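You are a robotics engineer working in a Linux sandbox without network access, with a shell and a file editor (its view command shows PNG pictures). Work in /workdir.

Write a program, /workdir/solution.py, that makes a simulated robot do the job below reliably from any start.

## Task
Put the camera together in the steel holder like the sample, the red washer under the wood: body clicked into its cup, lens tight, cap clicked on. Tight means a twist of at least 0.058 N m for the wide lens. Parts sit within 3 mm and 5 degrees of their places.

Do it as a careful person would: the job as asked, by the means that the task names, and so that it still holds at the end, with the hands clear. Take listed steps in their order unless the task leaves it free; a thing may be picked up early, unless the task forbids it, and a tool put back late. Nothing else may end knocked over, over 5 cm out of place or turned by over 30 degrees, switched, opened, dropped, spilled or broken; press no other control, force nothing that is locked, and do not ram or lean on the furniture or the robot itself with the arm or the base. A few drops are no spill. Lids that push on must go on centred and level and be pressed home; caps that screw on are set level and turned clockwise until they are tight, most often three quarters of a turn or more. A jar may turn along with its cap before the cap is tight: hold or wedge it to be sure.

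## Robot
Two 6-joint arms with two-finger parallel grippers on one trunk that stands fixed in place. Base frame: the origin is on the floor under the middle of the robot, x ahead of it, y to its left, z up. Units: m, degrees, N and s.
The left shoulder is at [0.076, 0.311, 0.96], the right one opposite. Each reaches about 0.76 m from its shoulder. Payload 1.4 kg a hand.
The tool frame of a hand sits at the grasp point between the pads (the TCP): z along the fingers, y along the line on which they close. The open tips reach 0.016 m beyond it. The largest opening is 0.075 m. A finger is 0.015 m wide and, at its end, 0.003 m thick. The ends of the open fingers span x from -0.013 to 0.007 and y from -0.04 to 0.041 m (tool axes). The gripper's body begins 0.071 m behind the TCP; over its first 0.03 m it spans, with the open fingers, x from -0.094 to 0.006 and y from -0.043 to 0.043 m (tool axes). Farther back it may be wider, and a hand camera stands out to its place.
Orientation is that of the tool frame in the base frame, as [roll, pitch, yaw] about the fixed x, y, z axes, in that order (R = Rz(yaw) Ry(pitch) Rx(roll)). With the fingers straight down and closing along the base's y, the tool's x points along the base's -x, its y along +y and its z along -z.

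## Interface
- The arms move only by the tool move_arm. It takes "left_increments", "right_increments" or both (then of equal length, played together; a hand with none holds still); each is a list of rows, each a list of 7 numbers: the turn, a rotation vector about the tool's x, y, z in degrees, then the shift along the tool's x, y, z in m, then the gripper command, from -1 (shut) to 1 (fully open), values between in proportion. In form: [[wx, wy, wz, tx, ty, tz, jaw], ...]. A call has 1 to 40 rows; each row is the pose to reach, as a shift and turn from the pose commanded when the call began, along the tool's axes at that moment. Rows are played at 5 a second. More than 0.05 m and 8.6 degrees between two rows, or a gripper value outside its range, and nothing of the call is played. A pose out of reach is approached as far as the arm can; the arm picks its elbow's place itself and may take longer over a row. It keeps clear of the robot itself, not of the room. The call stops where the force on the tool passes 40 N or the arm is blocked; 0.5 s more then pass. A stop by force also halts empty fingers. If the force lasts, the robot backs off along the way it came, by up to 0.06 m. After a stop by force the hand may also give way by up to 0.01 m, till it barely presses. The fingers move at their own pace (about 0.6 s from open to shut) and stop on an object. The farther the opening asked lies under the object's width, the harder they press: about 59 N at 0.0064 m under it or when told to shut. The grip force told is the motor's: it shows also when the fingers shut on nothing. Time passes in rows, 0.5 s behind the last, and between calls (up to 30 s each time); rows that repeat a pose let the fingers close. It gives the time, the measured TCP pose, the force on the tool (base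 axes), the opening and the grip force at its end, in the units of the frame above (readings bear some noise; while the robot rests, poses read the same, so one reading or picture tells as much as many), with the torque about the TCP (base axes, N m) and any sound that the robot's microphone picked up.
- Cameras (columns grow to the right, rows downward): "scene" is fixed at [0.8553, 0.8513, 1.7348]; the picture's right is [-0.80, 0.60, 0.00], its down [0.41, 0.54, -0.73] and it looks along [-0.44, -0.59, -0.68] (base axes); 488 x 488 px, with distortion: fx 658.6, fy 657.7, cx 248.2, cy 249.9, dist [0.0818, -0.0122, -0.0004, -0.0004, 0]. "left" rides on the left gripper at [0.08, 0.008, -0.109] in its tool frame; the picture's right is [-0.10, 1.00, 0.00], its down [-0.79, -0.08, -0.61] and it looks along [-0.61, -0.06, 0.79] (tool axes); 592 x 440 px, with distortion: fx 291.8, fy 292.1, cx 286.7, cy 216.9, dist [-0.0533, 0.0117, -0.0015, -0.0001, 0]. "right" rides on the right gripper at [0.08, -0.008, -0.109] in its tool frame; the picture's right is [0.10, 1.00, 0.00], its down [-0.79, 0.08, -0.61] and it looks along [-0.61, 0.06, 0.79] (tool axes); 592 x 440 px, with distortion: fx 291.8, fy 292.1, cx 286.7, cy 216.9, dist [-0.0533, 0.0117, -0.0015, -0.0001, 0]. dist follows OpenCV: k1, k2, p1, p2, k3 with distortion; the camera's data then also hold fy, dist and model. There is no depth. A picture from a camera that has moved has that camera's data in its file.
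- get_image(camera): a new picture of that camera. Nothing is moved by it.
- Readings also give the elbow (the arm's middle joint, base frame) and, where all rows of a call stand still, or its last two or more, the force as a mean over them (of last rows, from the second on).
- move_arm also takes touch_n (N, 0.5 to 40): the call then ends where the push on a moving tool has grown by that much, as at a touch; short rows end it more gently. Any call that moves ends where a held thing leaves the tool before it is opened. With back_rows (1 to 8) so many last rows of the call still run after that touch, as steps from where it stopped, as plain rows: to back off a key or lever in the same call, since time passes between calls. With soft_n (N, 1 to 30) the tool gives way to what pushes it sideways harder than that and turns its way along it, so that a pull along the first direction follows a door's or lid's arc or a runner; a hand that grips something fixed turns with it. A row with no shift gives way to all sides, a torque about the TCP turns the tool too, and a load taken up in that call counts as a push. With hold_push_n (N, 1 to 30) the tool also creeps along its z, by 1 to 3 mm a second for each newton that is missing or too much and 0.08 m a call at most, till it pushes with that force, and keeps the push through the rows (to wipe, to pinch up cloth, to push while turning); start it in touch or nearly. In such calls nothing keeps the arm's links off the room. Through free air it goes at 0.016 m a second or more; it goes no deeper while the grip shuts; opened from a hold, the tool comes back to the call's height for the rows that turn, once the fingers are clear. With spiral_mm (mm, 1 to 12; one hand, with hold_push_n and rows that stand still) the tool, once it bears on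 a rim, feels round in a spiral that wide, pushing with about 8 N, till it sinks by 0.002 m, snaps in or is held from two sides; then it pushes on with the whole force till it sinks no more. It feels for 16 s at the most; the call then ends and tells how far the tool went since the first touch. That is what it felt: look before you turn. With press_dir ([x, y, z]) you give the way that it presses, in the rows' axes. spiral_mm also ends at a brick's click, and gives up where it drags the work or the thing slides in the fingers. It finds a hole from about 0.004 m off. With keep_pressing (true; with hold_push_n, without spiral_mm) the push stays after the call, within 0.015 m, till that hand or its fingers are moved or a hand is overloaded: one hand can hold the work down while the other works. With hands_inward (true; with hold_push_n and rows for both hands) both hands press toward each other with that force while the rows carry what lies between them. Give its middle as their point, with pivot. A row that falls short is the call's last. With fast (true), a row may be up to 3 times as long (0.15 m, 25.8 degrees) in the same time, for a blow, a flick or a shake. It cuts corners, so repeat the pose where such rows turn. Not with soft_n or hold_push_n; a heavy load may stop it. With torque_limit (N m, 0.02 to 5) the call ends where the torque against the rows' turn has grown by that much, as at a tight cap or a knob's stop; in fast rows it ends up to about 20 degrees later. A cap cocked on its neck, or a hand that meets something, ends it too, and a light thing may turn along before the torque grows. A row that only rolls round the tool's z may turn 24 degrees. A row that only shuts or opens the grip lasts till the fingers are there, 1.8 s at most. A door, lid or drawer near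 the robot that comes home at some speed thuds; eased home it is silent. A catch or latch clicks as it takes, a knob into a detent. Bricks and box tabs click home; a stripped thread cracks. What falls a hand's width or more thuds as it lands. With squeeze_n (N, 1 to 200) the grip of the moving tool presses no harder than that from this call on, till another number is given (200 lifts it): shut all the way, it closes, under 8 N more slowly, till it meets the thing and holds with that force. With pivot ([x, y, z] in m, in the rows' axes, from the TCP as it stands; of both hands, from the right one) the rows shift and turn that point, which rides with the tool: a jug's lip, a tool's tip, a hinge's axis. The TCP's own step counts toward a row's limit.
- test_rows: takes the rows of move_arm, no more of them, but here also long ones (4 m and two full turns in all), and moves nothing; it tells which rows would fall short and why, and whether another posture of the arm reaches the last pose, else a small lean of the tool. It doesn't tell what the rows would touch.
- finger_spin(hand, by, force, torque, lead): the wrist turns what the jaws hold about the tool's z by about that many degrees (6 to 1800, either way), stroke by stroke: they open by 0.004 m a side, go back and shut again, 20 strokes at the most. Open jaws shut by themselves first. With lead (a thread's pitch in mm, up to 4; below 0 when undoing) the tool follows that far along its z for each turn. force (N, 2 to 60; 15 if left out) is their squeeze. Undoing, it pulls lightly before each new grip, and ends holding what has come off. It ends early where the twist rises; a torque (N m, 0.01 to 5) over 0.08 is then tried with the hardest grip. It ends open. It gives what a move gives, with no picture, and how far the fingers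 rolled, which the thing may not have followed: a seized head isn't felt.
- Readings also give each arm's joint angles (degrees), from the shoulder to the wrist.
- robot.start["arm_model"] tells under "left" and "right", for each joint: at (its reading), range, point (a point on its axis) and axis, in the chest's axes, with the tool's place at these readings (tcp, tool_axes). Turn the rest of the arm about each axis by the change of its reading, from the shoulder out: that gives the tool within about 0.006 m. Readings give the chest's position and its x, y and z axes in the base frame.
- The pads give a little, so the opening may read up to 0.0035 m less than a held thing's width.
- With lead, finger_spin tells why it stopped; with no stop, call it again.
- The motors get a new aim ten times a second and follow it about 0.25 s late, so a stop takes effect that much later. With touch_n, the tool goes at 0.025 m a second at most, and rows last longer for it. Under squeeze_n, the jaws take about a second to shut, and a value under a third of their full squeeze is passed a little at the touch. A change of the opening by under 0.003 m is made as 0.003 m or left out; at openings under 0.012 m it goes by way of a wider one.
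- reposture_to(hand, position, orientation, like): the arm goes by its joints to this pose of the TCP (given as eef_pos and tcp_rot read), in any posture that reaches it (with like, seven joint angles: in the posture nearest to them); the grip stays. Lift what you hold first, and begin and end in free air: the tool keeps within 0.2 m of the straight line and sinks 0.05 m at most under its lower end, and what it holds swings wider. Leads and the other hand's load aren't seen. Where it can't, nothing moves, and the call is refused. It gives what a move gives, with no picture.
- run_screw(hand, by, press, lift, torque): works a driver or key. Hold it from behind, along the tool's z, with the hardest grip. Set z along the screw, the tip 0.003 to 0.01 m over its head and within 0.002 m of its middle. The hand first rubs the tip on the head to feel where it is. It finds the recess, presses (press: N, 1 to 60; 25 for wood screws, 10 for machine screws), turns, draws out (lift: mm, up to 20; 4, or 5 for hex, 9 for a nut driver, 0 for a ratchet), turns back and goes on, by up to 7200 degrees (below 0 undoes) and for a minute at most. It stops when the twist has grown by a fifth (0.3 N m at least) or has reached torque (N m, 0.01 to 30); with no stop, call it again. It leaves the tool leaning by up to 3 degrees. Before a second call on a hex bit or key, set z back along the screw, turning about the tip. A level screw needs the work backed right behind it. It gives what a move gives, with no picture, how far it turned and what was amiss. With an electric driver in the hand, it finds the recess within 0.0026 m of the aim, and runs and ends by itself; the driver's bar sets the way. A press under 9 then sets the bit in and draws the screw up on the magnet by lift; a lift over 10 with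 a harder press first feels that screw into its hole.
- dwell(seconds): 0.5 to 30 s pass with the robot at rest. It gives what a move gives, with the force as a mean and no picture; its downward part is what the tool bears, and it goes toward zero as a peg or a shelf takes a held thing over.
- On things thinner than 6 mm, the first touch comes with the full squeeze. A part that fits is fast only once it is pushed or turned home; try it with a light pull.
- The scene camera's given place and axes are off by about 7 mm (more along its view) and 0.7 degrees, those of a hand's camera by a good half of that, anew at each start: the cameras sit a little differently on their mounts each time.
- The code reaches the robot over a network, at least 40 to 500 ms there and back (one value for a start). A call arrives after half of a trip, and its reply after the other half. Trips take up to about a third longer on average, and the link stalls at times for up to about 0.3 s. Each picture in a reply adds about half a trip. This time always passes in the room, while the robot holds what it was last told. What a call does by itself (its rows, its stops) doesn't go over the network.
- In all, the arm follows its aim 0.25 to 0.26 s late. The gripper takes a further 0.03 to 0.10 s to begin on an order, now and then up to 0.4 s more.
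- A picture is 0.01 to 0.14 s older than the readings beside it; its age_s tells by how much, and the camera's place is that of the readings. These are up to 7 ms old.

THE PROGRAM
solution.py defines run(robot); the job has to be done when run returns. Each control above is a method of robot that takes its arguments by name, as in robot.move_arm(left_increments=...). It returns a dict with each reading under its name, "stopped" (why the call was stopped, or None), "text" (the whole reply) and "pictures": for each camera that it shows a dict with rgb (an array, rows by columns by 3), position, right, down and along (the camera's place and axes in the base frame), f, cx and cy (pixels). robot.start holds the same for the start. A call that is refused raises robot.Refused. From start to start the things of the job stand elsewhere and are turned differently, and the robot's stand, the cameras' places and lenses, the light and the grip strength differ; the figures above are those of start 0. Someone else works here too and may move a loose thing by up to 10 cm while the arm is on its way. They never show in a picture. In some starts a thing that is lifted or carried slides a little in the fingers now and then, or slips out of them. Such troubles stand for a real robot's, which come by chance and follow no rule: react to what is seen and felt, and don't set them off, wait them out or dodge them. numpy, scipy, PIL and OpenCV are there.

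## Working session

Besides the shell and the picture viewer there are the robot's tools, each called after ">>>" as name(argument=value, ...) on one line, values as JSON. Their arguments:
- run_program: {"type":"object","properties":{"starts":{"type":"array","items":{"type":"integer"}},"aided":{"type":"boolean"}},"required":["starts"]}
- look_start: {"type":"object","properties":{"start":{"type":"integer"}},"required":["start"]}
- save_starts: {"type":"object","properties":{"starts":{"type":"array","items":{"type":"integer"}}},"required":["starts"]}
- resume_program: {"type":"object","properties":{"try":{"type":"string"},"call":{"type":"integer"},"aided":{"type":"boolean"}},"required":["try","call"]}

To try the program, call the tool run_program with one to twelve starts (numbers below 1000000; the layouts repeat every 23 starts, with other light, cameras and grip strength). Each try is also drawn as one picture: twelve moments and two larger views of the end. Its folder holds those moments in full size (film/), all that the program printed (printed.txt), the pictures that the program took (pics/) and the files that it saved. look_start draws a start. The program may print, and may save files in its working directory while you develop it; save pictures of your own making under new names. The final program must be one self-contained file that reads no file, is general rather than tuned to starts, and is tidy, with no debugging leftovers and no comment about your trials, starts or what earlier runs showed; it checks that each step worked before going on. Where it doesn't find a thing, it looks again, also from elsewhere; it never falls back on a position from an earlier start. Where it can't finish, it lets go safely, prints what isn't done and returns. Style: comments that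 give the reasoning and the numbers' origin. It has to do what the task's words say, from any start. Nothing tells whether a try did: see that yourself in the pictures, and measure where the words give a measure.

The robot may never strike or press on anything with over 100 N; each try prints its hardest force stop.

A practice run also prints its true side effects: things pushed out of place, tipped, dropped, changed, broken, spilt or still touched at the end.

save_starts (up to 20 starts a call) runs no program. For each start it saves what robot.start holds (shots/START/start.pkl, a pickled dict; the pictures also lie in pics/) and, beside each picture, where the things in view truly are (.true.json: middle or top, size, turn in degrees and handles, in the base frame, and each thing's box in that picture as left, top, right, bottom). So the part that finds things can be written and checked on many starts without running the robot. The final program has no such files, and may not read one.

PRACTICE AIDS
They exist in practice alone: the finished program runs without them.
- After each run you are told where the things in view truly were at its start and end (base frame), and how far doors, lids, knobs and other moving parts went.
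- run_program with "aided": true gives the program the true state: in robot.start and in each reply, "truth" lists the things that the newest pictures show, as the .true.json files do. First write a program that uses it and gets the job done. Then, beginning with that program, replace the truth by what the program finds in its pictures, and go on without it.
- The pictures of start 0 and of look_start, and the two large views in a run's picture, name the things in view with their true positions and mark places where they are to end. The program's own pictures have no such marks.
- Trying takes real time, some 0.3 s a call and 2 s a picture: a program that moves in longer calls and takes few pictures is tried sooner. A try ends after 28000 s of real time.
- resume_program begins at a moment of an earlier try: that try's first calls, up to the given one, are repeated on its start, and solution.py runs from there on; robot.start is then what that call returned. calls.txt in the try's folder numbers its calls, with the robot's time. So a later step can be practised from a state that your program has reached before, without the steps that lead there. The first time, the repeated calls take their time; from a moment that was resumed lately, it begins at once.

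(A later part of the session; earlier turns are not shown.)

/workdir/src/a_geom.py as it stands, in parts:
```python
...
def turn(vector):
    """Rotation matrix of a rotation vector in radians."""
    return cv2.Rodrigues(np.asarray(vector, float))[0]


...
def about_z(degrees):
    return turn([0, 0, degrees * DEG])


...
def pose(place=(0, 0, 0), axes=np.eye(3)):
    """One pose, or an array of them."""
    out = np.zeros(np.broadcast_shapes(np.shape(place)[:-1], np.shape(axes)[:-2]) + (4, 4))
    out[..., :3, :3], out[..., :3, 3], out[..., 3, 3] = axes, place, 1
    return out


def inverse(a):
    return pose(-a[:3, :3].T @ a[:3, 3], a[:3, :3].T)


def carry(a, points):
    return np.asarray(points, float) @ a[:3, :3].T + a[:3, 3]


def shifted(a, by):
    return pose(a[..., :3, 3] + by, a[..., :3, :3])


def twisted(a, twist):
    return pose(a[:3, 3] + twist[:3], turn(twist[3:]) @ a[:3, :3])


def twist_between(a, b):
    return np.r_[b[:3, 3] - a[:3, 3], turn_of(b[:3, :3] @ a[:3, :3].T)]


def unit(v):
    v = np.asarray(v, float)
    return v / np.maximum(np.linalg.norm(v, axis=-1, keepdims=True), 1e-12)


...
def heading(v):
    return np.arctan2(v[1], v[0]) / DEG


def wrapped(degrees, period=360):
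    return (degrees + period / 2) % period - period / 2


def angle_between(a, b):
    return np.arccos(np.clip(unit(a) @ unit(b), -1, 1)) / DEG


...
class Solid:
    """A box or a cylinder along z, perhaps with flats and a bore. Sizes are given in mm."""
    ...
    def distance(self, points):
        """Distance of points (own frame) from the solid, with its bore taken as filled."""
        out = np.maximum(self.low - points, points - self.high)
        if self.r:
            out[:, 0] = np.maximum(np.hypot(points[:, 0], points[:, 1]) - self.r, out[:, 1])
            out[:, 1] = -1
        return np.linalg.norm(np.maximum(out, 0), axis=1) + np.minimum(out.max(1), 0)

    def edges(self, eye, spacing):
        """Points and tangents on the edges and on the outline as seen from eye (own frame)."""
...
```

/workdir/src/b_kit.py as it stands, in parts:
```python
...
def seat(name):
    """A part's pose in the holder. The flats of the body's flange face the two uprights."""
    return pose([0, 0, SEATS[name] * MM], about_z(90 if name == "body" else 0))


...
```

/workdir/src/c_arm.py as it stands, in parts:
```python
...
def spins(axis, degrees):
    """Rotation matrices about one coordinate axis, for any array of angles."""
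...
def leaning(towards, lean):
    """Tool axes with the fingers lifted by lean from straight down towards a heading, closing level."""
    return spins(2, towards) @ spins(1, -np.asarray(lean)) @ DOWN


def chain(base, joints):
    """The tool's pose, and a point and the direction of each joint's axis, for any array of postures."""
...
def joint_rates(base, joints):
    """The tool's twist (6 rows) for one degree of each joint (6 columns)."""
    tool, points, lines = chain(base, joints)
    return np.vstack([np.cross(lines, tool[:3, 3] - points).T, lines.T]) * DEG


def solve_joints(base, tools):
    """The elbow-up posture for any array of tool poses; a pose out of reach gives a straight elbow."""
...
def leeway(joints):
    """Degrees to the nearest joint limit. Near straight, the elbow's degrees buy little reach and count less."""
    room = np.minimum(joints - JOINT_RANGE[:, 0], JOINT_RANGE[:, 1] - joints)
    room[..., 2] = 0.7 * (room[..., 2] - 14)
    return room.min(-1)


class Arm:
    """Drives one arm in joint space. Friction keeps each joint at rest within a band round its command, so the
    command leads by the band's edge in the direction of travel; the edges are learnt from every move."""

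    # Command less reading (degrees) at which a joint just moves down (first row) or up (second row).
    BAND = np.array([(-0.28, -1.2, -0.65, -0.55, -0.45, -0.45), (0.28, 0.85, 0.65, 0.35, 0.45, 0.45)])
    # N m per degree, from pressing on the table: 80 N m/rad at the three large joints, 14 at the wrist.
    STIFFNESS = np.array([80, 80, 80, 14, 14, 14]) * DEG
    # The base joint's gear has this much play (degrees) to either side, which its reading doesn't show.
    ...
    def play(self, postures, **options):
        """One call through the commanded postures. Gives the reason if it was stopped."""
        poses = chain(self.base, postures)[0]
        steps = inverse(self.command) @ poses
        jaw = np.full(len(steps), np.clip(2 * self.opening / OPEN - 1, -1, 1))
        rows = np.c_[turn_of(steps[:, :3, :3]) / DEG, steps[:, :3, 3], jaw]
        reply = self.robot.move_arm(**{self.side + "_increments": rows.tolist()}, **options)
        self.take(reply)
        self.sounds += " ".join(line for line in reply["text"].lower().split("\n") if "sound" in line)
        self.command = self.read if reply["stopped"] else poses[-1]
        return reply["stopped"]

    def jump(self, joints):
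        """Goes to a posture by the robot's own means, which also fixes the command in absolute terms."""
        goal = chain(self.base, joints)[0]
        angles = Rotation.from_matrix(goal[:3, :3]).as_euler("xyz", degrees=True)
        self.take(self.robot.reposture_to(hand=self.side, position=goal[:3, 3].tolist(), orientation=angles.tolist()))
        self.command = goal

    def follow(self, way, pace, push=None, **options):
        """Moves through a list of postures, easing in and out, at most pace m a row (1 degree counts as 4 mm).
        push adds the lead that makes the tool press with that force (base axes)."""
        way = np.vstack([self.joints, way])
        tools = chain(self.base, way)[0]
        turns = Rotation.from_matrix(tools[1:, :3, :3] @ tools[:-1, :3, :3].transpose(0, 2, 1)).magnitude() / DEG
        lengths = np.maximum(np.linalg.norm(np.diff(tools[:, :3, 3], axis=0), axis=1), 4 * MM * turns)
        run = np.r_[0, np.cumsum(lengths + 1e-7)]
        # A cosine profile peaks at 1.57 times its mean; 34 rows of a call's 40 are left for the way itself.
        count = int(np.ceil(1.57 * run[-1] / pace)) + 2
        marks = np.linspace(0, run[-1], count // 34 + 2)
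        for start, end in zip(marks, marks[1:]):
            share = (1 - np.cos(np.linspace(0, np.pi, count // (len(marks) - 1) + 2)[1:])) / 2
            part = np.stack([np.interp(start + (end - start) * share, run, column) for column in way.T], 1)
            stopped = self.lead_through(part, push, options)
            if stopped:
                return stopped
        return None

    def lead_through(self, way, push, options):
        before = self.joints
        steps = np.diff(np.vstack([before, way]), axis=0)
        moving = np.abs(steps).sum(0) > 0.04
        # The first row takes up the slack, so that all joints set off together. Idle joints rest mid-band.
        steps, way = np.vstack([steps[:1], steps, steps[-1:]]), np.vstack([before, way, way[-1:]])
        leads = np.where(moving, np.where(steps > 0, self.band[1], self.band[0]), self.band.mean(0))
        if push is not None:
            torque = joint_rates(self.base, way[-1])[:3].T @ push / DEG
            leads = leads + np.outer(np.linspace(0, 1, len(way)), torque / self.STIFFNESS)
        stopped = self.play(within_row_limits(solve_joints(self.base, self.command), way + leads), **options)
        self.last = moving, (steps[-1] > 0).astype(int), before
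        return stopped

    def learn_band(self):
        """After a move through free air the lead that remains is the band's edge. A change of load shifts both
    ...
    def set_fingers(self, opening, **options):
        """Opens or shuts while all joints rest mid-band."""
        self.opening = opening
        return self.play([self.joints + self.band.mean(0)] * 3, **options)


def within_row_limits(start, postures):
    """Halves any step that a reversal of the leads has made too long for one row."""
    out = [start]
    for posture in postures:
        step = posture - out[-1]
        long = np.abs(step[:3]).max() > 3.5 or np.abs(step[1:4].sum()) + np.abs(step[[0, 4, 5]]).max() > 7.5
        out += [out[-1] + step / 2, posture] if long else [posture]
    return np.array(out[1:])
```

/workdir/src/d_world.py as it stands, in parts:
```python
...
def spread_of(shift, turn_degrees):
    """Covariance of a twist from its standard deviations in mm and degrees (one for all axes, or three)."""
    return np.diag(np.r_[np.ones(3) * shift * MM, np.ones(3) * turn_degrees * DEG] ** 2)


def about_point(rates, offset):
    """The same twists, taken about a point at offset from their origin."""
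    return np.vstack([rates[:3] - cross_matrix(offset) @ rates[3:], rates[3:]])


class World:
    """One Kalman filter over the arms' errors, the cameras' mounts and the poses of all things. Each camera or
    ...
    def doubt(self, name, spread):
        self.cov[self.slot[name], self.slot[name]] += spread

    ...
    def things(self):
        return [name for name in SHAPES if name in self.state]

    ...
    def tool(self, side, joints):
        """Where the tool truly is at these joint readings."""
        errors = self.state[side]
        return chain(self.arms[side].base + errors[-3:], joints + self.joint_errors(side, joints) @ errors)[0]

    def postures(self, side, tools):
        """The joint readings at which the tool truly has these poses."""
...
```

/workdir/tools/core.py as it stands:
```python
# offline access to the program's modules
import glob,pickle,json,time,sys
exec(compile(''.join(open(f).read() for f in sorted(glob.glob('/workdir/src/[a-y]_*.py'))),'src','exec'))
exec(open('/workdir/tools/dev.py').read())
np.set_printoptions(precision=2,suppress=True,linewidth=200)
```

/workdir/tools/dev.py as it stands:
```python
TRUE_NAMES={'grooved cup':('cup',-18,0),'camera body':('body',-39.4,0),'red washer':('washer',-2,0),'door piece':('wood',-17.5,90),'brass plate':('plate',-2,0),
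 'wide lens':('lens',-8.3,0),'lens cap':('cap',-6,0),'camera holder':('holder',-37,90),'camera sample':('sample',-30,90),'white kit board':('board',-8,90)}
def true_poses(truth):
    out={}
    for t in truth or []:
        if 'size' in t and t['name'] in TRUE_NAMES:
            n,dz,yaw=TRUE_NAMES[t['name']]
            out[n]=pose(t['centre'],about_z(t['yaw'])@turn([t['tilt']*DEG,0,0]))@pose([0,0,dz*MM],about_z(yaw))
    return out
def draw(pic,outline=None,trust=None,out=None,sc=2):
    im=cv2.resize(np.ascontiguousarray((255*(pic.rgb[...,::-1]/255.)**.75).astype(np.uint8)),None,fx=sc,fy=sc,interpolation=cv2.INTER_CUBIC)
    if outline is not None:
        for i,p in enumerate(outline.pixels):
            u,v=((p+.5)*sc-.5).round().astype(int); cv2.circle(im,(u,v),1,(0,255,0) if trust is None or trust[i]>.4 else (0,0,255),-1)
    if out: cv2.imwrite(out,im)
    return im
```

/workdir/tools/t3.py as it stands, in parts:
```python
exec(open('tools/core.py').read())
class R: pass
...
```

```bash
cd /workdir; cat > src/f_plan.py <<'E'


# ---------------------------------------------------------------- where the hand can be

def hand_balls():
    """The hand as balls in tool axes (mm): x, y, z, radius, and the share of the opening by which y grows."""
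    balls = []
    for z, thickness, far in [(15.3, 3, -4.5), (10, 3.3, -10), (2.5, 5, -16.5), (-8, 7, -25), (-19, 10, -35),
                              (-30, 14.5, -45), (-42, 19.5, -55), (-53, 26, -61), (-64, 26, -61)]:
        for x in np.linspace(5.8, far, int((6 - far) / 14) + 2):
            balls += [(x, side * y, z, 0, side / 2) for side in (-1, 1) for y in (0, thickness)]
    fingers = len(balls)
    # The gripper's body with its corners, its motor, the wrist, and the camera on its stalk.
    balls += [(x, y, -86, 16, 0) for x in (-79, -56, -33, -10) for y in (-30, -10, 10, 30)]
    balls += [(x, y, -71, 0, 0) for x in (-94, 6) for y in (-45, -15, 15, 45)]
    balls += [(-44, 0, -125, 32, 0), (-44, 0, -166, 42, 0), (20, 0, -127, 12, 0), (50, 0, -118, 12, 0)]
    balls += [(80, y, -109, 19, 0) for y in (-8, 8)]
    balls = np.array(balls, float)
    return balls[:, :3] * MM, balls[:, 3] * MM, balls[:, 4], fingers


HAND_POINTS, HAND_RADII, HAND_SPREAD, FINGER_BALLS = hand_balls()
# Desk things that I don't model stand beyond the board's far edge and ends: the hand keeps 45 mm over the table there.
BEYOND_BOARD = [Solid("table", -8, 37, hx=150, hy=600, at=(290, 0)), Solid("table", -8, 80, hx=100, hy=600, at=(350, 0)),
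                Solid("table", -8, 37, hx=300, hy=100, at=(150, 490)), Solid("table", -8, 37, hx=300, hy=100, at=(150, -490))]


def hand_points(tools, openings):
    local = HAND_POINTS + np.multiply.outer(np.broadcast_to(openings, len(tools)), np.outer(HAND_SPREAD, [0, 1, 0]))
    return local @ tools[:, :3, :3].transpose(0, 2, 1) + tools[:, None, :3, 3]


def gaps(scene, points, radii, most=20 * MM):
    """Gap from each ball (points[pose, ball]) to the nearest solid, up to most."""
    flat, radii = points.reshape(-1, 3), np.broadcast_to(radii, points.shape[:2]).ravel()
    out = np.full(len(flat), most)
    for _, solid, frame in scene:
        corners = carry(frame, list(itertools.product(*zip(solid.low, solid.high))))
        near = np.flatnonzero(flat[:, 2] - radii < corners[:, 2].max() + most)
        reach = (radii[near] + most)[:, None]
        near = near[((flat[near] > corners.min(0) - reach) & (flat[near] < corners.max(0) + reach)).all(1)]
        out[near] = np.minimum(out[near], solid.distance(carry(inverse(frame), flat[near])) - radii[near])
    return out.reshape(points.shape[:2])


def obstacles(world, without=()):
    board = world.pose("board")
    table = Solid("table", -50, -8, hx=900, hy=900)
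    return world.scene(without) + [("table", solid, board @ solid.frame) for solid in BEYOND_BOARD + [table]]


def hand_gaps(scene, tools, openings, most=20 * MM):
    """The least gap round the hand at each pose. Fingertips may come close to what a part lies on."""
    points = hand_points(tools, openings)
    floor = [entry for entry in scene if entry[1].paint in ("white", "table")]
    bonus = np.where(np.arange(len(HAND_RADII)) < FINGER_BALLS, 5 * MM, 0)
    return np.minimum(gaps([entry for entry in scene if entry[1].paint not in ("white", "table")], points, HAND_RADII, most),
                      gaps(floor, points, HAND_RADII - bonus, most)).min(1)


def hull_points(name):
    """Points on a part's edges, to keep it clear of other things."""
    return np.vstack([carry(solid.frame, solid.edges(np.zeros(3), 10 * MM)[0]) for solid in SHAPES[name]])


def way_back(tools):
    """The direction in which open fingers leave a part: up and a little back, within the pads' planes."""
    closing = tools[..., :3, 1]
    return unit(UP - closing * closing[..., 2:] - 0.4 * tools[..., :3, 2])


# ---------------------------------------------------------------- grips
# The middle of the pad's end (tool axes). Whatever the lean, the finger's lowest corner is about 7 mm under it.
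PAD_END = np.array([0.5, 0, 10]) * MM
PAD_MIDDLE = np.array([-2, 0, 7]) * MM
ROUND = pose(np.zeros(3), spins(2, np.arange(0, 360, 7.5)))
HALF_TURN = pose(np.zeros(3), spins(2, [0, 180]))
SYMMETRY = {name: HALF_TURN if name in ("body", "wood") else ROUND for name in SEATS}


def list_grips(name):
    """The ways to hold a part: the tool's pose on it, the width between the pads and a cost for a poorer hold."""
    grips = []

    def add(point, axes, width, cost, pad=PAD_END):
        grips.append((pose(np.array(point) * MM - axes @ pad, axes), width * MM, cost))

    if name == "body":
        # Round the barrel or, less firmly, the thread.
        for height, width, cost in [(46, 22, 0), (54, 22, 0.1), (70, 16.4, 0.6)]:
            for towards, lean in itertools.product(range(-180, 0, 10), range(55, 145, 5)):
                add((0, 0, height), leaning(towards, lean), width, cost, PAD_MIDDLE)
    elif name == "wood":
        # Across its width anywhere along it, or across its thickness well beside the hole.
        for angle in range(0, 360, 10):
            for along in (-40, -20, 0, 20, 40):
                add((0, along, 20), leaning(-90, angle), 50, (along / 50) ** 2, PAD_MIDDLE)
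            for along, flip in itertools.product((-38, 38), (-90, 90)):
                add((0, along, 17.5), spins(2, angle) @ spins(0, flip), 35, 0.5, PAD_MIDDLE)
    else:
        # Rings are best taken with the fingertips 3 mm past them, which a ring lying flat doesn't allow.
        heights = {"cup": [(27, 0), (32, 0.3), (12, 1.5)], "washer": [(4, 0), (7.3, 1)], "plate": [(4.5, 0), (7.3, 1)],
                   "lens": [(9, 0)], "cap": [(9, 0)]}[name]
        for (height, cost), lean in itertools.product(heights, range(0, 180 if name == "cup" else 65, 5)):
            add((0, 0, height), leaning(0, lean), 2 * SHAPES[name][0].r / MM, cost)
    tools, widths, costs = map(np.array, zip(*grips))
    own = [(name, solid, solid.frame) for solid in SHAPES[name]]
    free = gaps(own, hand_points(tools, widths)[:, FINGER_BALLS:], HAND_RADII[FINGER_BALLS:]).min(1) > 12 * MM
    return SimpleNamespace(tools=tools[free], widths=widths[free], costs=costs[free])


GRIPS = {name: list_grips(name) for name in SEATS}
# How much wider than the part the fingers stand when they come and when they leave.
COMING, LEAVING = 14 * MM, 7 * MM
# For each part: how high its origin must be to pass over what is in the holder (mm).
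ENTRIES = {"cup": 53, "body": 53, "washer": 104, "wood": 104, "plate": 104, "lens": 106, "cap": 114}
# How far above its seat a part is let go (mm). Fingers can't follow the plate down to the wood.
RELEASES = {"cup": 5, "body": 5, "washer": 2, "wood": 1, "plate": 5.5, "lens": 3, "cap": 3}


def grip_costs(world, side, name, where, chosen, rise, spare, scene=None):
    """For some grips, the cost of having the hand on a part that lies at where, with the tool's pose for each.
    The arm must also reach the pose raised by rise and the pose drawn back. Without a scene only reach counts."""
    grips = GRIPS[name]
    tools = where @ SYMMETRY[name][:, None] @ grips.tools[chosen]
    back = way_back(tools)
    stops = np.stack([tools, shifted(tools, 0.04 * back), shifted(tools, rise * UP)])
    room = leeway(world.postures(side, stops)).min(0)
    # The camera must not hang over the robot's own bench, which ends 0.17 m ahead of its middle.
    fine = (room > 2) & (carry_each(stops[1], HAND_POINTS[-1])[..., 0] > 0.2) & (tools[..., 2, 2] < 0.15)
    cost = np.where(fine, (8 / np.maximum(room, 2)) ** 2, np.inf)
    if scene is not None and fine.any():
        widths = np.broadcast_to(grips.widths[chosen], fine.shape)[fine]
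        tried = [(tools[fine], widths)] + [(shifted(tools[fine], far * back[fine]), widths + spare)
                                           for far in (0, 0.012, 0.025, 0.04)]
        gap = np.min([hand_gaps(scene, *each) for each in tried], 0)
        cost[fine] += np.where(gap > 1 * MM, (4 * MM / np.maximum(gap, 1 * MM)) ** 2, np.inf)
    best, columns = cost.argmin(0), np.arange(len(chosen))
    return cost[best, columns], tools[best, columns]


def carry_each(poses, point):
    return poses[..., :3, :3] @ point + poses[..., :3, 3]


def resting_poses(name, towards):
    """The ways a part can lie still on a level face at the origin, turned to a heading, each with a cost."""
    if name == "body":
        # It lies on a flat of its flange and on the end of its thread, 7 degrees from level.
        flat = [(pose([0, 0, 15.4 * MM], turn([97.4 * DEG, 0, 0])) @ pose([0, 0, -27.9 * MM]), 0)]
    elif name == "wood":
        flat = [(np.eye(4), 0)] + [(pose([0, 0, 55 * MM], spins(0, tilt)) @ pose([0, 0, -17.5 * MM]), 0.5) for tilt in (-90, 90)]
    else:
        flat = [(np.eye(4), 0)]
    return [(pose(axes=about_z(towards)) @ where, cost) for where, cost in flat]


def free_places(world, name, scene):
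    """Poses on the board where a part could be put down, at least 15 mm from all else and from the board's edge."""
    board, hull = world.pose("board"), hull_points(name)
    headings = range(0, 360, 15) if name == "body" else range(0, 360 if name == "wood" else 1, 15)
    rests = [rest for towards in headings for rest in resting_poses(name, towards)]
    spots = [(x, y, 0) for x in np.arange(-0.09, 0.1, 0.03) for y in np.arange(-0.26, 0.27, 0.04)]
    places = np.array([shifted(where, spot) for where, _ in rests for spot in spots])
    costs = np.repeat([cost for _, cost in rests], len(spots))
    points = hull @ places[:, :3, :3].transpose(0, 2, 1) + places[:, None, :3, 3]
    others = [entry for entry in scene if entry[1].paint not in ("white", "table")]
    gap = gaps(others, carry(board, points), 0, 40 * MM).min(1)
    free = (np.abs(points[..., :2]) < [0.115, 0.29]).all((1, 2)) & (gap > 15 * MM)
    return board @ places[free], costs[free] + (15 * MM / gap[free]) ** 2


def plan_move(world, name):
    """How to take a part and where to bring it: into the holder if one grip serves at both ends, else to a place
    on the board from where a second grip, of either hand, does. None if there is no such way."""
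    grips, scene, here = GRIPS[name], obstacles(world, [name]), world.pose(name)
    goal = shifted(world.pose("holder") @ seat(name), RELEASES[name] * MM * UP)
    rise = (ENTRIES[name] + 8 - SEATS[name] - RELEASES[name]) * MM
    every = np.arange(len(grips.costs))
    takes = {side: grip_costs(world, side, name, here, every, 0.025, COMING, scene) for side in SIDES}
    fits = {side: grip_costs(world, side, name, goal, every, rise, LEAVING, scene) for side in SIDES}

    def move(side, chosen, costs, tools, final):
        best = np.argmin(costs)
        k = chosen[best]
        return SimpleNamespace(cost=costs[best], side=side, grip=grips.tools[k], width=grips.widths[k], final=final,
                               take=takes[side][1][k], put=tools[best])

    # Reach and room count double in the holder, where the fine work is done.
    best = min((move(side, every, takes[side][0] + 2 * fits[side][0] + grips.costs, fits[side][1], True)
                for side in SIDES), key=lambda m: m.cost)
    # Putting down and taking up again is a risk of its own.
    detour = 6
    if best.cost < detour + 2:
        return best
    first = {side: np.argsort(takes[side][0] + grips.costs)[:min(60, np.isfinite(takes[side][0]).sum())] for side in SIDES}
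    second = {side: np.argsort(2 * fits[side][0] + grips.costs)[:min(60, np.isfinite(fits[side][0]).sum())] for side in SIDES}

    def by_way_of(place, cost, among):
        onward = [(grip_costs(world, side, name, place, k, 0.025, COMING, among)[0] + 2 * fits[side][0][k] + grips.costs[k]).min()
                  for side, k in second.items() if len(k)]
        cost += detour + min(onward, default=np.inf) + 3 * np.linalg.norm(place[:2, 3] - here[:2, 3])
        moves = []
        for side, k in first.items():
            if len(k) and np.isfinite(cost):
                costs, tools = grip_costs(world, side, name, place, k, 0.025, LEAVING, among)
                moves.append(move(side, k, cost + costs + takes[side][0][k] + grips.costs[k], tools, False))
        return min(moves, key=lambda m: m.cost, default=SimpleNamespace(cost=np.inf))

    places, costs = free_places(world, name, scene)
    bounds = np.array([by_way_of(place, cost, None).cost for place, cost in zip(places, costs)])
    for tried, i in enumerate(np.argsort(bounds)[:300]):
        if bounds[i] >= best.cost or (tried > 40 and not best.final):
            break
        best = min(best, by_way_of(places[i], costs[i], scene), key=lambda m: m.cost)
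    return best if np.isfinite(best.cost) else None
E
cat > tools/t4.py <<'E'
exec(open('tools/core.py').read())
class R: pass
def load(s):
    st=pickle.load(open(f'shots/{s}/start.pkl','rb')); T={}
    for f in glob.glob(f'shots/{s}/pics/*.true.json'):
        d=json.load(open(f)); T.update(true_poses(d if isinstance(d,list) else d.get('things',d)))
    if 'board' not in T:
        k='holder' if 'holder' in T else 'sample'
        T['board']=shifted(T[k],[-FIXTURES[k][0]*MM,-FIXTURES[k][1]*MM,0])
    for n,a in FIXTURES.items(): T.setdefault(n,shifted(T['board'],[a[0]*MM,a[1]*MM,0]))
    for n,a in POSTS.items(): T.setdefault(n,shifted(T['board'],[a[0]*MM,a[1]*MM,.007]))
    return st,T
def descr(T): 
    z=T[:3,2]; return 'h%+4.0f l%3.0f'%(heading(z),angle_between(z,-UP))
if __name__=='__main__':
  for s in map(int,sys.argv[1:]):
    st,T=load(s); r=R(); r.start=st
    arms={a:Arm(r,a) for a in SIDES}; w=World(r,arms)
    for n in T: w.put(n,None,T[n],spread_of(1,1))
    print('==',s,T['holder'][:2,3])
    for n in SEATS:
        if n not in T: print('  no',n); w.put(n,'holder',seat(n),spread_of(1,1),True); continue
        o='  %-6s'%n; t=time.time()
        for hop in range(3):
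            m=plan_move(w,n)
            if m is None: o+=' NONE'; break
            o+=' | %s c%.1f w%.0f z%.0f take %s put %s'%(m.side[0],m.cost,m.width*1e3,carry(m.grip,PAD_END)[2]*1e3,descr(m.take),descr(m.put))
            if m.final: break
            w.put(n,None,m.put@inverse(m.grip),spread_of(1,1))
        if m is None or hop or m.cost>4 or '-v' in sys.argv[0]: print(o,'%.1fs'%(time.time()-t))
        w.put(n,'holder',seat(n),spread_of(1,1),True)
E
export OMP_NUM_THREADS=1; time python3 tools/t4.py 0 1 4 5
```

```text
== 0 [0.56 0.01]
  washer | l c5.7 w38 z7 take h +60 l 30 put h -30 l 30 1.0s
  cap    | l c4.2 w35 z9 take h  -3 l 37 put h  +0 l 60 0.6s
== 1 [ 0.6  -0.04]
  washer | r c5.9 w38 z7 take h +45 l 55 put h +23 l 55 1.0s
  wood   | r c8.8 w50 z19 take h +68 l 40 put h +75 l 50 | r c1.3 w35 z18 take h -15 l 80 put h -10 l 90 3.5s
  cap    | l c4.2 w35 z9 take h -51 l 38 put h -30 l 60 0.6s
== 4 [ 0.66 -0.09]
  body   | l c5.3 w16 z67 take h +65 l 24 put h -10 l 75 0.2s
  washer | r c5.9 w38 z7 take h +38 l 55 put h +23 l 55 0.7s
  wood   | r c8.9 w50 z16 take h +47 l 40 put h +90 l 50 | r c1.4 w35 z18 take h  -0 l 80 put h -10 l 90 4.1s
  plate  | l c11.4 w46 z7 take h -15 l 45 put h -38 l 45 | r c3.0 w46 z7 take h +22 l 50 put h +23 l 50 10.6s
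  cap    | r c4.8 w35 z9 take h  +0 l 50 put h +23 l 50 0.6s
== 5 [0.66 0.06]
  body   | l c21.3 w22 z43 take h +77 l 45 put h -31 l 42 | l c0.5 w22 z42 take h-105 l 32 put h  +0 l 65 4.4s
  washer | l c5.9 w38 z7 take h -60 l 55 put h -22 l 55 0.8s
  wood   | l c9.5 w50 z16 take h -90 l 50 put h -90 l 40 | l c1.3 w35 z18 take h  +0 l 80 put h +10 l 90 4.6s
  cap    | l c4.8 w35 z9 take h -72 l 50 put h -22 l 50 0.7s
real	0m47.974s
user	0m46.077s
sys	0m0.502s
```

```bash
cd /workdir; sed -i 's/"washer": 2, "wood": 1, "plate": 5.5/"washer": 9, "wood": 1, "plate": 6/' src/f_plan.py
cat > src/g_hand.py <<'E'


# ---------------------------------------------------------------- moving a hand among the things

class Lost(Exception):
    """A step didn't work out; the part has to be found and taken anew."""


class Hand:
    """An arm that moves by true poses, looks with its camera and knows what it holds."""

    # Metres a row (five rows a second): through free air, near things, and where parts meet.
    BRISK, SLOW, CREEP = 30 * MM, 10 * MM, 3 * MM
    # Scatter of a small correction, by joint (degrees).
    SCATTER = np.array([0.1, 0.12, 0.12, 0.15, 0.18, 0.12])

    def __init__(self, world, side):
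        self.world, self.side, self.arm = world, side, world.arms[side]
        self.rest = np.array([35.0 * SIDES[side], 5, 98, 77, 0, 0])
        self.held, self.held_width, self.parked = None, 0, False

    def pose(self):
        return self.world.pose(self.side)

    def move(self, way, pace, free=True, **options):
        """Follows postures. When the base joint reverses, its motor has to cross the play first."""
        way = np.array(way, float).reshape(-1, 6)
        swing = way[-1, 0] - self.arm.joints[0]
        if abs(swing) > 0.04:
            way[:, 0] += self.world.state[self.side][13] * (np.sign(swing) * self.arm.PLAY - self.arm.lag)
        self.parked = False
        stopped = self.arm.follow(way, pace, **options)
        if stopped:
            raise Lost(stopped)
        if free:
            self.arm.learn_band()

    def line(self, goal, pace, **options):
        start = self.pose()
        twist = twist_between(start, goal)
        tools = np.array([twisted(start, share * twist) for share in np.linspace(0, 1, 9)[1:]])
        self.move(self.world.postures(self.side, tools), pace, **options)

    def shift(self, by, pace, **options):
        self.line(shifted(self.pose(), by), pace, **options)

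    def travel(self, goal):
        """Goes to a posture on the lowest arc that keeps 15 mm from everything, less only near its two ends.
        Lifting by the shoulder alone is always in reach, and a part that slips out doesn't fall far."""
        start, share = self.arm.joints, np.linspace(0, 1, 50)
        scene, best = obstacles(self.world, [self.held]), None
        for lift in (0, 2, 4, 6, 9, 12, 16, 21, 27):
            across = np.clip((share - 0.1) / 0.8, 0, 1) if lift else share
            way = start + np.outer(across, goal - start)
            way[:, 1] -= lift * np.sin(np.clip(np.minimum(share, 1 - share) / 0.25, 0, 1) * np.pi / 2)
            tools = np.array([self.world.tool(self.side, joints) for joints in way])
            gap = hand_gaps(scene, tools, self.arm.width)
            if self.held:
                hull = carry(self.world.state[self.held], hull_points(self.held))
                gap = np.minimum(gap, gaps(scene, hull @ tools[:, :3, :3].transpose(0, 2, 1) + tools[:, None, :3, 3], 0).min(1))
            from_ends = [gap[end] + 0.25 * np.linalg.norm(tools[:, :3, 3] - tools[end, :3, 3], axis=1) for end in (0, -1)]
            lack = (np.minimum(np.minimum(*from_ends), 15 * MM) - gap).max()
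            if best is None or lack < best[0]:
                best = lack, way
            if lack < 1 * MM:
                break
        self.move(best[1][1:], self.BRISK)

    def go(self, tool):
        self.travel(self.world.postures(self.side, tool))

    def park(self):
        if not self.parked:
            self.travel(self.rest)
            self.parked = True

    def settle(self, goal, point, tolerance, tries=6):
        """Corrects the pose until a point that rides with the tool is within tolerance of where goal puts it.
        Height and angles (1 degree as 0.3 mm) count less. Every joint that stirs adds scatter, so few are used."""
        weights = np.r_[1, 1, 0.35, np.full(3, 0.3 * MM / DEG)]
        for left in range(tries, -1, -1):
            lever = point - goal[:3, 3]
            error = weights * about_point(twist_between(self.pose(), goal)[:, None], lever)[:, 0]
            if np.linalg.norm(error) < tolerance or not left:
                return np.linalg.norm(error)
            rates = weights[:, None] * about_point(joint_rates(self.arm.base, self.arm.joints), lever)
            scatter = (self.SCATTER * np.linalg.norm(rates, axis=0)) ** 2
            choices = []
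            for used in list(itertools.product((0, 1), repeat=6))[1:]:
                step = np.linalg.solve((rates * used).T @ (rates * used) + (0.1 * MM) ** 2 * np.eye(6), (rates * used).T @ error)
                choices.append((np.sum((error - rates @ step) ** 2) + 0.5 * scatter @ used, step))
            self.move(self.arm.joints + min(choices, key=lambda c: c[0])[1], self.CREEP)

    def fingers(self, opening, **options):
        self.arm.set_fingers(min(opening, OPEN), **options)

    def look(self):
        """A picture, with the camera's pose corrected by the things whose places are well known."""
        world = self.world
        picture = world.picture(self.side)
        if not self.held and self.arm.width > 0.036:
            world.fit(picture, [self.side], 0.45)
        steady = [name for name in world.things() if name in ("board", *FIXTURES) or world.parent[name] == "holder"]
        picture.anchors = world.fit(picture, steady)
        return picture
E
cat > src/h_job.py <<'E'


# ---------------------------------------------------------------- the job

# Squeeze (N) on each part.
SQUEEZES = {"cup": 25, "body": 50, "washer": 10, "wood": 50, "plate": 20, "lens": 20, "cap": 12}


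class Job:
    def __init__(self, robot):
        self.robot = robot
        self.world = World(robot, {side: Arm(robot, side) for side in SIDES})
        self.hands = {side: Hand(self.world, side) for side in SIDES}

    def use(self, side):
        """The hand that works next; the other one waits out at its side."""
        for other in self.hands.values():
            if other.side != side:
                other.park()
        return self.hands[side]

    def start(self):
        for hand in self.hands.values():
            hand.arm.jump(hand.rest)
            hand.parked = True

    def nearest_grip(self, name, move):
        """The planned grip on the part as it is now known to lie, turned as little as its symmetry allows."""
        turns = pose(np.zeros(3), spins(2, np.arange(0, 360, 1 if SYMMETRY[name] is ROUND else 180)))
        tools = self.world.pose(name) @ turns @ move.grip
        return tools[np.argmax((tools[:, :3, :3] * move.take[:3, :3]).sum((1, 2)))]

    def sight(self, hand, name):
        picture = hand.look()
        if not self.world.fit(picture, [name], 0.35):
            raise Lost(f"the {name} isn't where it was")
        return picture

    def take(self, name, move):
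        world, hand = self.world, self.use(move.side)
        hand.arm.opening = min(move.width + COMING, OPEN)
        hand.go(shifted(move.take, 0.04 * way_back(move.take)))
        for back in (0.018, 0):
            world.doubt(name, spread_of([1.5, 1.5, 0.2], [0.5, 0.5, 2]))
            self.sight(hand, name)
            grip = self.nearest_grip(name, move)
            goal = shifted(grip, back * way_back(grip))
            hand.line(goal, hand.SLOW * 0.6)
        self.sight(hand, name)
        grip = self.nearest_grip(name, move)
        hand.settle(grip, carry(grip, PAD_END), 1.2 * MM, 3)
        held = inverse(hand.pose()) @ world.pose(name)
        hand.fingers(0, squeeze_n=SQUEEZES[name])
        print(f"  took {name}: width {hand.arm.width / MM:.1f}")
        if not -4 * MM < hand.arm.width - move.width < 1.5 * MM:
            raise Lost(f"the fingers didn't close on the {name}")
        # The pads centre the part and square it up; along them it stays as it lay.
        planned = inverse(move.grip)
        centre = carry(move.grip, PAD_END)
        held = shifted(planned, (carry(held, centre) - carry(planned, centre)) * [1, 0, 1])
        world.put(name, hand.side, held, spread_of([1.5, 0.3, 1.5], [0.7, 2.5, 0.7]), local=True)
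        hand.held, hand.held_width = name, hand.arm.width
        hand.shift(0.025 * UP, hand.SLOW * 0.6, free=False)
        self.sight(hand, name)
        return hand

    def over_seat(self, hand, name, height):
        """The tool's pose that puts the held part upright on the holder's axis, its origin at height (mm)."""
        world = self.world
        part = inverse(world.pose("holder")) @ world.pose(name)
        upright = turn(np.cross(part[:3, 2], UP)) @ part[:3, :3]
        yaw = heading(upright[:, 0])
        if SYMMETRY[name] is HALF_TURN:
            yaw -= wrapped(yaw - heading(seat(name)[:3, 0]), 180)
        return world.pose("holder") @ pose([0, 0, height * MM], about_z(yaw)) @ inverse(world.state[name])

    def align(self, hand, name, height, tolerance=0.5 * MM):
        for _ in range(3):
            self.sight(hand, name)
            goal = self.over_seat(hand, name, height)
            before = hand.arm.joints
            left = hand.settle(goal, carry(goal, self.world.state[name][:3, 3]), tolerance)
            print(f"  align {name} at {height}: left {left / MM:.2f}")
            if before is hand.arm.joints:
                break

    def let_go(self, hand, name, width):
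        hand.fingers(width + LEAVING)
        hand.held = None
        hand.shift(0.04 * way_back(hand.pose()), hand.SLOW, free=False)

    def put_in(self, hand, name, move):
        world = self.world
        above = shifted(move.put, (ENTRIES[name] + 8 - SEATS[name] - RELEASES[name]) * MM * UP)
        hand.go(above)
        self.sight(hand, name)
        hand.line(self.over_seat(hand, name, ENTRIES[name] + 3), hand.CREEP)
        self.align(hand, name, ENTRIES[name] + 3)
        depth = (inverse(world.pose("holder")) @ world.pose(name))[2, 3] - (SEATS[name] + RELEASES[name]) * MM
        hand.shift(-depth * UP, hand.CREEP, free=False)
        hand.look()
        self.let_go(hand, name, move.width)
        world.put(name, "holder", seat(name), spread_of([0.5, 0.5, 2], [1, 1, 2]), local=True)
        hand.look()

    def put_down(self, hand, name, move):
        world = self.world
        rest = move.put @ inverse(move.grip)
        hand.go(shifted(move.put, 0.025 * UP))
        self.sight(hand, name)
        hand.line(rest @ inverse(world.state[name]), hand.CREEP * 1.5, free=False)
        self.let_go(hand, name, move.width)
        world.put(name, "board", rest, spread_of([3, 3, 0.5], [1, 1, 5]))
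        self.sight(hand, name)

    def install(self, name):
        for _ in range(4):
            move = plan_move(self.world, name)
            print(name, move.side, move.final, round(move.cost, 1))
            hand = self.take(name, move)
            if move.final:
                self.put_in(hand, name, move)
                return
            self.put_down(hand, name, move)
E
cat > tools/harness.py <<'E'

# ================= development harness
import pickle, traceback
np.set_printoptions(precision=1,suppress=True,linewidth=200)
class Spy:
    def __init__(s,robot):
        s.r=robot; s.start=robot.start; s.Refused=robot.Refused; s.log=[]; s.T=true_poses(robot.start.get('truth')); s.n=0; s.job=None
    def __getattr__(s,name):
        def call(**k):
            out=getattr(s.r,name)(**k); s.n+=1
            s.T.update(true_poses(out.get('truth')))
            s.log.append((name,k,{a:b for a,b in out.items() if a!='pictures'},{h:a.command for h,a in s.job.world.arms.items()} if s.job else None))
            for l in out['text'].split('\n'):
                if 'reach' in l or 'stopped' in l or 'sound' in l or 'heard' in l: print('   !%d'%s.n,l[:200])
            return out
        return call
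def rel(T,a,b='holder'):
    r=inverse(T[b])@T[a]
    return '%s xyz %s tilt %.1f yaw %.0f'%(a,r[:3,3]*1e3,angle_between(r[:3,2],UP),heading(r[:3,0]))
def est(job,a,b='holder'):
    return rel({a:job.world.pose(a),b:job.world.pose(b)},a,b)
def cheat(job,robot):
    w=job.world; job.start()
    robot.get_image(camera='scene'); T=robot.T
    if 'board' not in T:
        k='holder' if 'holder' in T else 'sample'
        T['board']=shifted(T[k],[-FIXTURES[k][0]*MM,-FIXTURES[k][1]*MM,0])
    w.put('board',None,T['board'],spread_of([8,8,1],[.1,.1,1]))
    for n,a in FIXTURES.items(): w.put(n,'board',pose([a[0]*MM,a[1]*MM,0]),spread_of([1,1,.1],[.05,.05,.5]),local=True)
    for side in SIDES:
        h=job.use(side)
        for y,lean in ((.17,25),(0,35)):
            p=carry(T['board'],[-.1,y*SIDES[side],.17]); R=leaning(heading(p-h.arm.base),lean)
            h.go(pose(p,R)); h.look()
    for n in SEATS: w.put(n,'board',inverse(T['board'])@T[n],spread_of([2,2,.5],[1,1,2]),local=True)
    robot.T0=dict(T)
def run(robot):
    spy=Spy(robot); job=Job(spy); spy.job=job
    try: body(job,spy)
    except Exception: traceback.print_exc(limit=-3,file=sys.stdout)
    finally: pickle.dump(spy.log,open('log.pkl','wb'))
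import sys
E
cat > tools/build.sh <<'E'
#!/bin/bash
# build.sh            -> the final program;  build.sh body.py -> development program
cd /workdir
if [ -z "$1" ]; then cat src/[a-z]_*.py > solution.py; else cat src/[a-y]_*.py tools/dev.py tools/harness.py "$1" > solution.py; fi
python3 -m py_compile solution.py && wc -l solution.py
E
chmod +x tools/build.sh
cat > /tmp/body.py <<'E'
def body(job,r):
    cheat(job,r)
    sight=job.sight
    def s(hand,name):
        p=sight(hand,name)
        print('   #%d'%r.n,'est',est(job,name),'| true',rel(r.T,name),'F',hand.arm.force)
        return p
    job.sight=s
    for n in ('cup','body'):
        job.install(n)
        print('END',rel(r.T,n),'holder moved',twist_between(r.T0['holder'],r.T['holder'])*[1e3,1e3,1e3,57,57,57])
    for h in job.hands.values(): print(h.arm.band.round(2).tolist())
E
tools/build.sh /tmp/body.py
```

```text
1335 solution.py
```

>>> run_program(starts=[3], aided=true)

```text
start 3: the program ran to its end; ended at 18 s after 8 calls; force stops 0; side effects: none; picture: runs/011_start3/film.png
truly, at the start (base frame, m): grooved cup middle [0.383, -0.033, 0.776], turned 8.0 degrees; red washer middle [0.44, 0.215, 0.767], turned -90.0 degrees; door piece middle [0.433, -0.14, 0.775], turned -90.0 degrees; brass plate middle [0.535, 0.22, 0.767], turned -90.0 degrees; camera body middle [0.526, 0.296, 0.772], turned -119.0 degrees; wide lens middle [0.379, 0.154, 0.766], turned 98.0 degrees; lens cap middle [0.466, 0.03, 0.764], turned -160.0 degrees; camera sample middle [0.543, -0.18, 0.788], turned -90.0 degrees; white kit board middle [0.495, 0.01, 0.766], turned -90.0 degrees; camera holder middle [0.555, 0.01, 0.795], turned -90.0 degrees
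truly, at the end (base frame, m): grooved cup middle [0.383, -0.033, 0.776], turned 8.0 degrees; red washer middle [0.44, 0.215, 0.767], turned -90.0 degrees; door piece middle [0.433, -0.14, 0.775], turned -90.0 degrees; brass plate middle [0.535, 0.22, 0.767], turned -90.0 degrees; camera body middle [0.526, 0.296, 0.772], turned -119.0 degrees; wide lens middle [0.379, 0.154, 0.766], turned 98.0 degrees; lens cap middle [0.466, 0.03, 0.764], turned -160.0 degrees; white kit board middle [0.495, 0.01, 0.766], turned -90.0 degrees; camera holder middle [0.555, 0.01, 0.795], turned -90.0 degrees; camera sample middle [0.543, -0.18, 0.788], turned -90.0 degrees; camera antenna middle [0.788, 0.15, 0.817], turned to 1.3 degrees (shut 0.0, open 90.0); usb cable middle [0.787, 0.083, 0.755]; twist tie middle [0.794, 0.088, 0.756]; fisheye lens middle [0.801, 0.158, 0.835], turned -90.0 degrees
truly, parts that move: left mouse button turns from 0 (shut) to 2 (open) degrees: -0 at the start, -0 to -0 on the way, -0 at the end; right mouse button turns from 0 (shut) to 2 (open) degrees: -0 at the start, -0 to -0 on the way, -0 at the end; scroll wheel turns from 0 (shut) to 360 (open) degrees: -0 at the start, -0 to -0 on the way, -0 at the end; camera antenna turns from 0 (shut) to 90 (open) degrees: 1.3 at the start, 1.3 to 1.3 on the way, 1.3 at the end
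Traceback (most recent call last):
  File "solution.py", line 1291, in call
    out=getattr(s.r,name)(**k); s.n+=1
Refused: the rows must be a list of 1 to 40 entries
```

```bash
cd /workdir; python3 - <<'E'
s=open('src/c_arm.py').read()
a=s.index('def within_row_limits')
s=s[:a].rstrip()+'\n'
s=s.replace('''class Arm:''','''def strides(tools):
    """Shift (m) and turn (degrees) from each pose of a row of poses to the next."""
    turns = Rotation.from_matrix(tools[1:, :3, :3] @ tools[:-1, :3, :3].transpose(0, 2, 1)).magnitude() / DEG
    return np.linalg.norm(np.diff(tools[:, :3, 3], axis=0), axis=1), turns


class Arm:''')
s=s.replace('''        tools = chain(self.base, way)[0]
        turns = Rotation.from_matrix(tools[1:, :3, :3] @ tools[:-1, :3, :3].transpose(0, 2, 1)).magnitude() / DEG
        lengths = np.maximum(np.linalg.norm(np.diff(tools[:, :3, 3], axis=0), axis=1), 4 * MM * turns)
        run = np.r_[0, np.cumsum(lengths + 1e-7)]
        # A cosine profile peaks at 1.57 times its mean; 34 rows of a call's 40 are left for the way itself.
        count = int(np.ceil(1.57 * run[-1] / pace)) + 2
        marks = np.linspace(0, run[-1], count // 34 + 2)
''','''        shifts, turns = strides(chain(self.base, way)[0])
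        run = np.r_[0, np.cumsum(np.maximum(shifts, 5 * MM * turns) + 1e-7)]
        # A cosine profile peaks at 1.57 times its mean. Of a call's 40 rows, 30 are left for the way itself.
        count = int(np.ceil(1.57 * run[-1] / pace)) + 2
        marks = np.linspace(0, run[-1], count // 30 + 2)
''').replace("(1 degree counts as 4 mm)","(1 degree counts as 5 mm)")
s=s.replace('''        stopped = self.play(within_row_limits(solve_joints(self.base, self.command), way + leads), **options)
''','''        stopped = self.play(way + leads, **options)
''')
s=s.replace('''        poses = chain(self.base, postures)[0]
        steps =''','''        # Where leads reverse, a step may be too long for one row (0.05 m, 8.6 degrees) and is divided.
        postures = np.vstack([solve_joints(self.base, self.command), postures])
        shifts, turns = strides(chain(self.base, postures)[0])
        pieces = np.maximum(shifts / 0.047, turns / 8.2).astype(int) + 1
        poses = chain(self.base, np.vstack([np.linspace(a, b, n + 1)[1:] for a, b, n in zip(postures, postures[1:], pieces)]))[0]
        steps =''')
open('src/c_arm.py','w').write(s)
E
tools/build.sh /tmp/body.py
```

```text
1333 solution.py
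```

>>> run_program(starts=[3], aided=true)

```text
start 3: the program ran to its end; ended at 139 s after 51 calls; force stops 0; side effects: none; picture: runs/012_start3/film.png
truly, at the start (base frame, m): grooved cup middle [0.383, -0.033, 0.776], turned 8.0 degrees; red washer middle [0.44, 0.215, 0.767], turned -90.0 degrees; door piece middle [0.433, -0.14, 0.775], turned -90.0 degrees; brass plate middle [0.535, 0.22, 0.767], turned -90.0 degrees; camera body middle [0.526, 0.296, 0.772], turned -119.0 degrees; wide lens middle [0.379, 0.154, 0.766], turned 98.0 degrees; lens cap middle [0.466, 0.03, 0.764], turned -160.0 degrees; camera sample middle [0.543, -0.18, 0.788], turned -90.0 degrees; white kit board middle [0.495, 0.01, 0.766], turned -90.0 degrees; camera holder middle [0.555, 0.01, 0.795], turned -90.0 degrees
truly, at the end (base frame, m): grooved cup middle [0.555, 0.01, 0.788], turned 112.0 degrees; red washer middle [0.44, 0.215, 0.767], turned -90.0 degrees; door piece middle [0.433, -0.14, 0.775], turned -90.0 degrees; brass plate middle [0.535, 0.22, 0.767], turned -90.0 degrees; camera body middle [0.526, 0.296, 0.772], turned -119.0 degrees; wide lens middle [0.379, 0.154, 0.766], turned 98.0 degrees; lens cap middle [0.466, 0.03, 0.764], turned -160.0 degrees; camera holder middle [0.555, 0.01, 0.795], turned -90.0 degrees; white kit board middle [0.495, 0.01, 0.766], turned -90.0 degrees; camera sample middle [0.543, -0.18, 0.788], turned -90.0 degrees; usb cable middle [0.787, 0.083, 0.755]; camera antenna middle [0.788, 0.15, 0.817], turned to 1.3 degrees (shut 0.0, open 90.0); fisheye lens middle [0.801, 0.158, 0.835], turned -90.0 degrees; focus ring middle [0.801, 0.158, 0.824], turned to 60.0 degrees (shut 0.0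, open 120.0); big usb plug middle [0.803, 0.117, 0.754], turned -19.0 degrees; usb charger middle [0.83, 0.023, 0.782], turned -163.0 degrees
truly, parts that move: left mouse button turns from 0 (shut) to 2 (open) degrees: -0 at the start, -0 to -0 on the way, -0 at the end; right mouse button turns from 0 (shut) to 2 (open) degrees: -0 at the start, -0 to -0 on the way, -0 at the end; scroll wheel turns from 0 (shut) to 360 (open) degrees: -0 at the start, -0 to -0 on the way, -0 at the end; camera antenna turns from 0 (shut) to 90 (open) degrees: 1.3 at the start, 1.3 to 1.3 on the way, 1.3 at the end; focus ring turns from 0 (shut) to 120 (open) degrees: 60 at the start, 60 to 60 on the way, 60 at the end; power bank button slides from 0 (shut) to 2 (open) mm: -0 at the start, -0 to -0 on the way, -0 at the end; right alt key slides from 0 (shut) to 2 (open) mm: -0 at the start, -0 to -0 on the way, -0 at the end; space key slides from 0 (shut) to 2 (open) mm: -0 at the start, -0 to -0 on the way, -0 at the end
cup left True 1.0
   #17 est cup xyz [-172.3  -44.1   -0.3] tilt 0.5 yaw 8 | true cup xyz [-172.  -43.    0.] tilt 0.0 yaw 8 F [-4.2  2.1  0.4]
   #19 est cup xyz [-172.4  -44.6   -0.3] tilt 0.3 yaw 8 | true cup xyz [-172.  -43.    0.] tilt 0.0 yaw 8 F [0.4 0.1 0.6]
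   #21 est cup xyz [-172.6  -44.3   -0.3] tilt 0.3 yaw 8 | true cup xyz [-172.  -43.    0.] tilt 0.0 yaw 8 F [-0.4  0.5  1.9]
  took cup: width 29.8
   #27 est cup xyz [-171.7  -44.4   22.6] tilt 0.5 yaw -104 | true cup xyz [-171.  -43.   23.] tilt 0.0 yaw 8 F [-0.2  0.2 -2.1]
   #30 est cup xyz [ 3.6 -6.3 66. ] tilt 1.0 yaw -1 | true cup xyz [ 2.7 -6.1 65. ] tilt 1.0 yaw 112 F [-4.6  3.3 -0.8]
   #32 est cup xyz [-1.7 -0.3 52.6] tilt 0.3 yaw -1 | true cup xyz [-2.3 -0.1 52. ] tilt 1.0 yaw 112 F [ 1.2 -1.2 -1.4]
  align cup at 56: left 1.76
   #39 est cup xyz [-1.4  1.3 55.2] tilt 0.4 yaw -0 | true cup xyz [-2.  1. 55.] tilt 0.0 yaw 113 F [ 2.5 -2.  -0.4]
  align cup at 56: left 0.41
   #43 est cup xyz [ 0.4  0.2 56.5] tilt 0.6 yaw -0 | true cup xyz [-0.3 -0.1 56. ] tilt 1.0 yaw 113 F [-0.3  0.  -2.7]
  align cup at 56: left 0.35
END cup xyz [ 0.  0. 12.] tilt 0.0 yaw 112 holder moved [0. 0. 0. 0. 0. 0.]
Traceback (most recent call last):
  File "solution.py", line 1318, in run
    try: body(job,spy)
         ~~~~^^^^^^^^^
  File "solution.py", line 1331, in body
    job.install(n)
    ~~~~~~~~~~~^^^
  File "solution.py", line 1258, in install
    print(name, move.side, move.final, round(move.cost, 1))
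                ^^^^^^^^^
AttributeError: 'NoneType' object has no attribute 'side'
```

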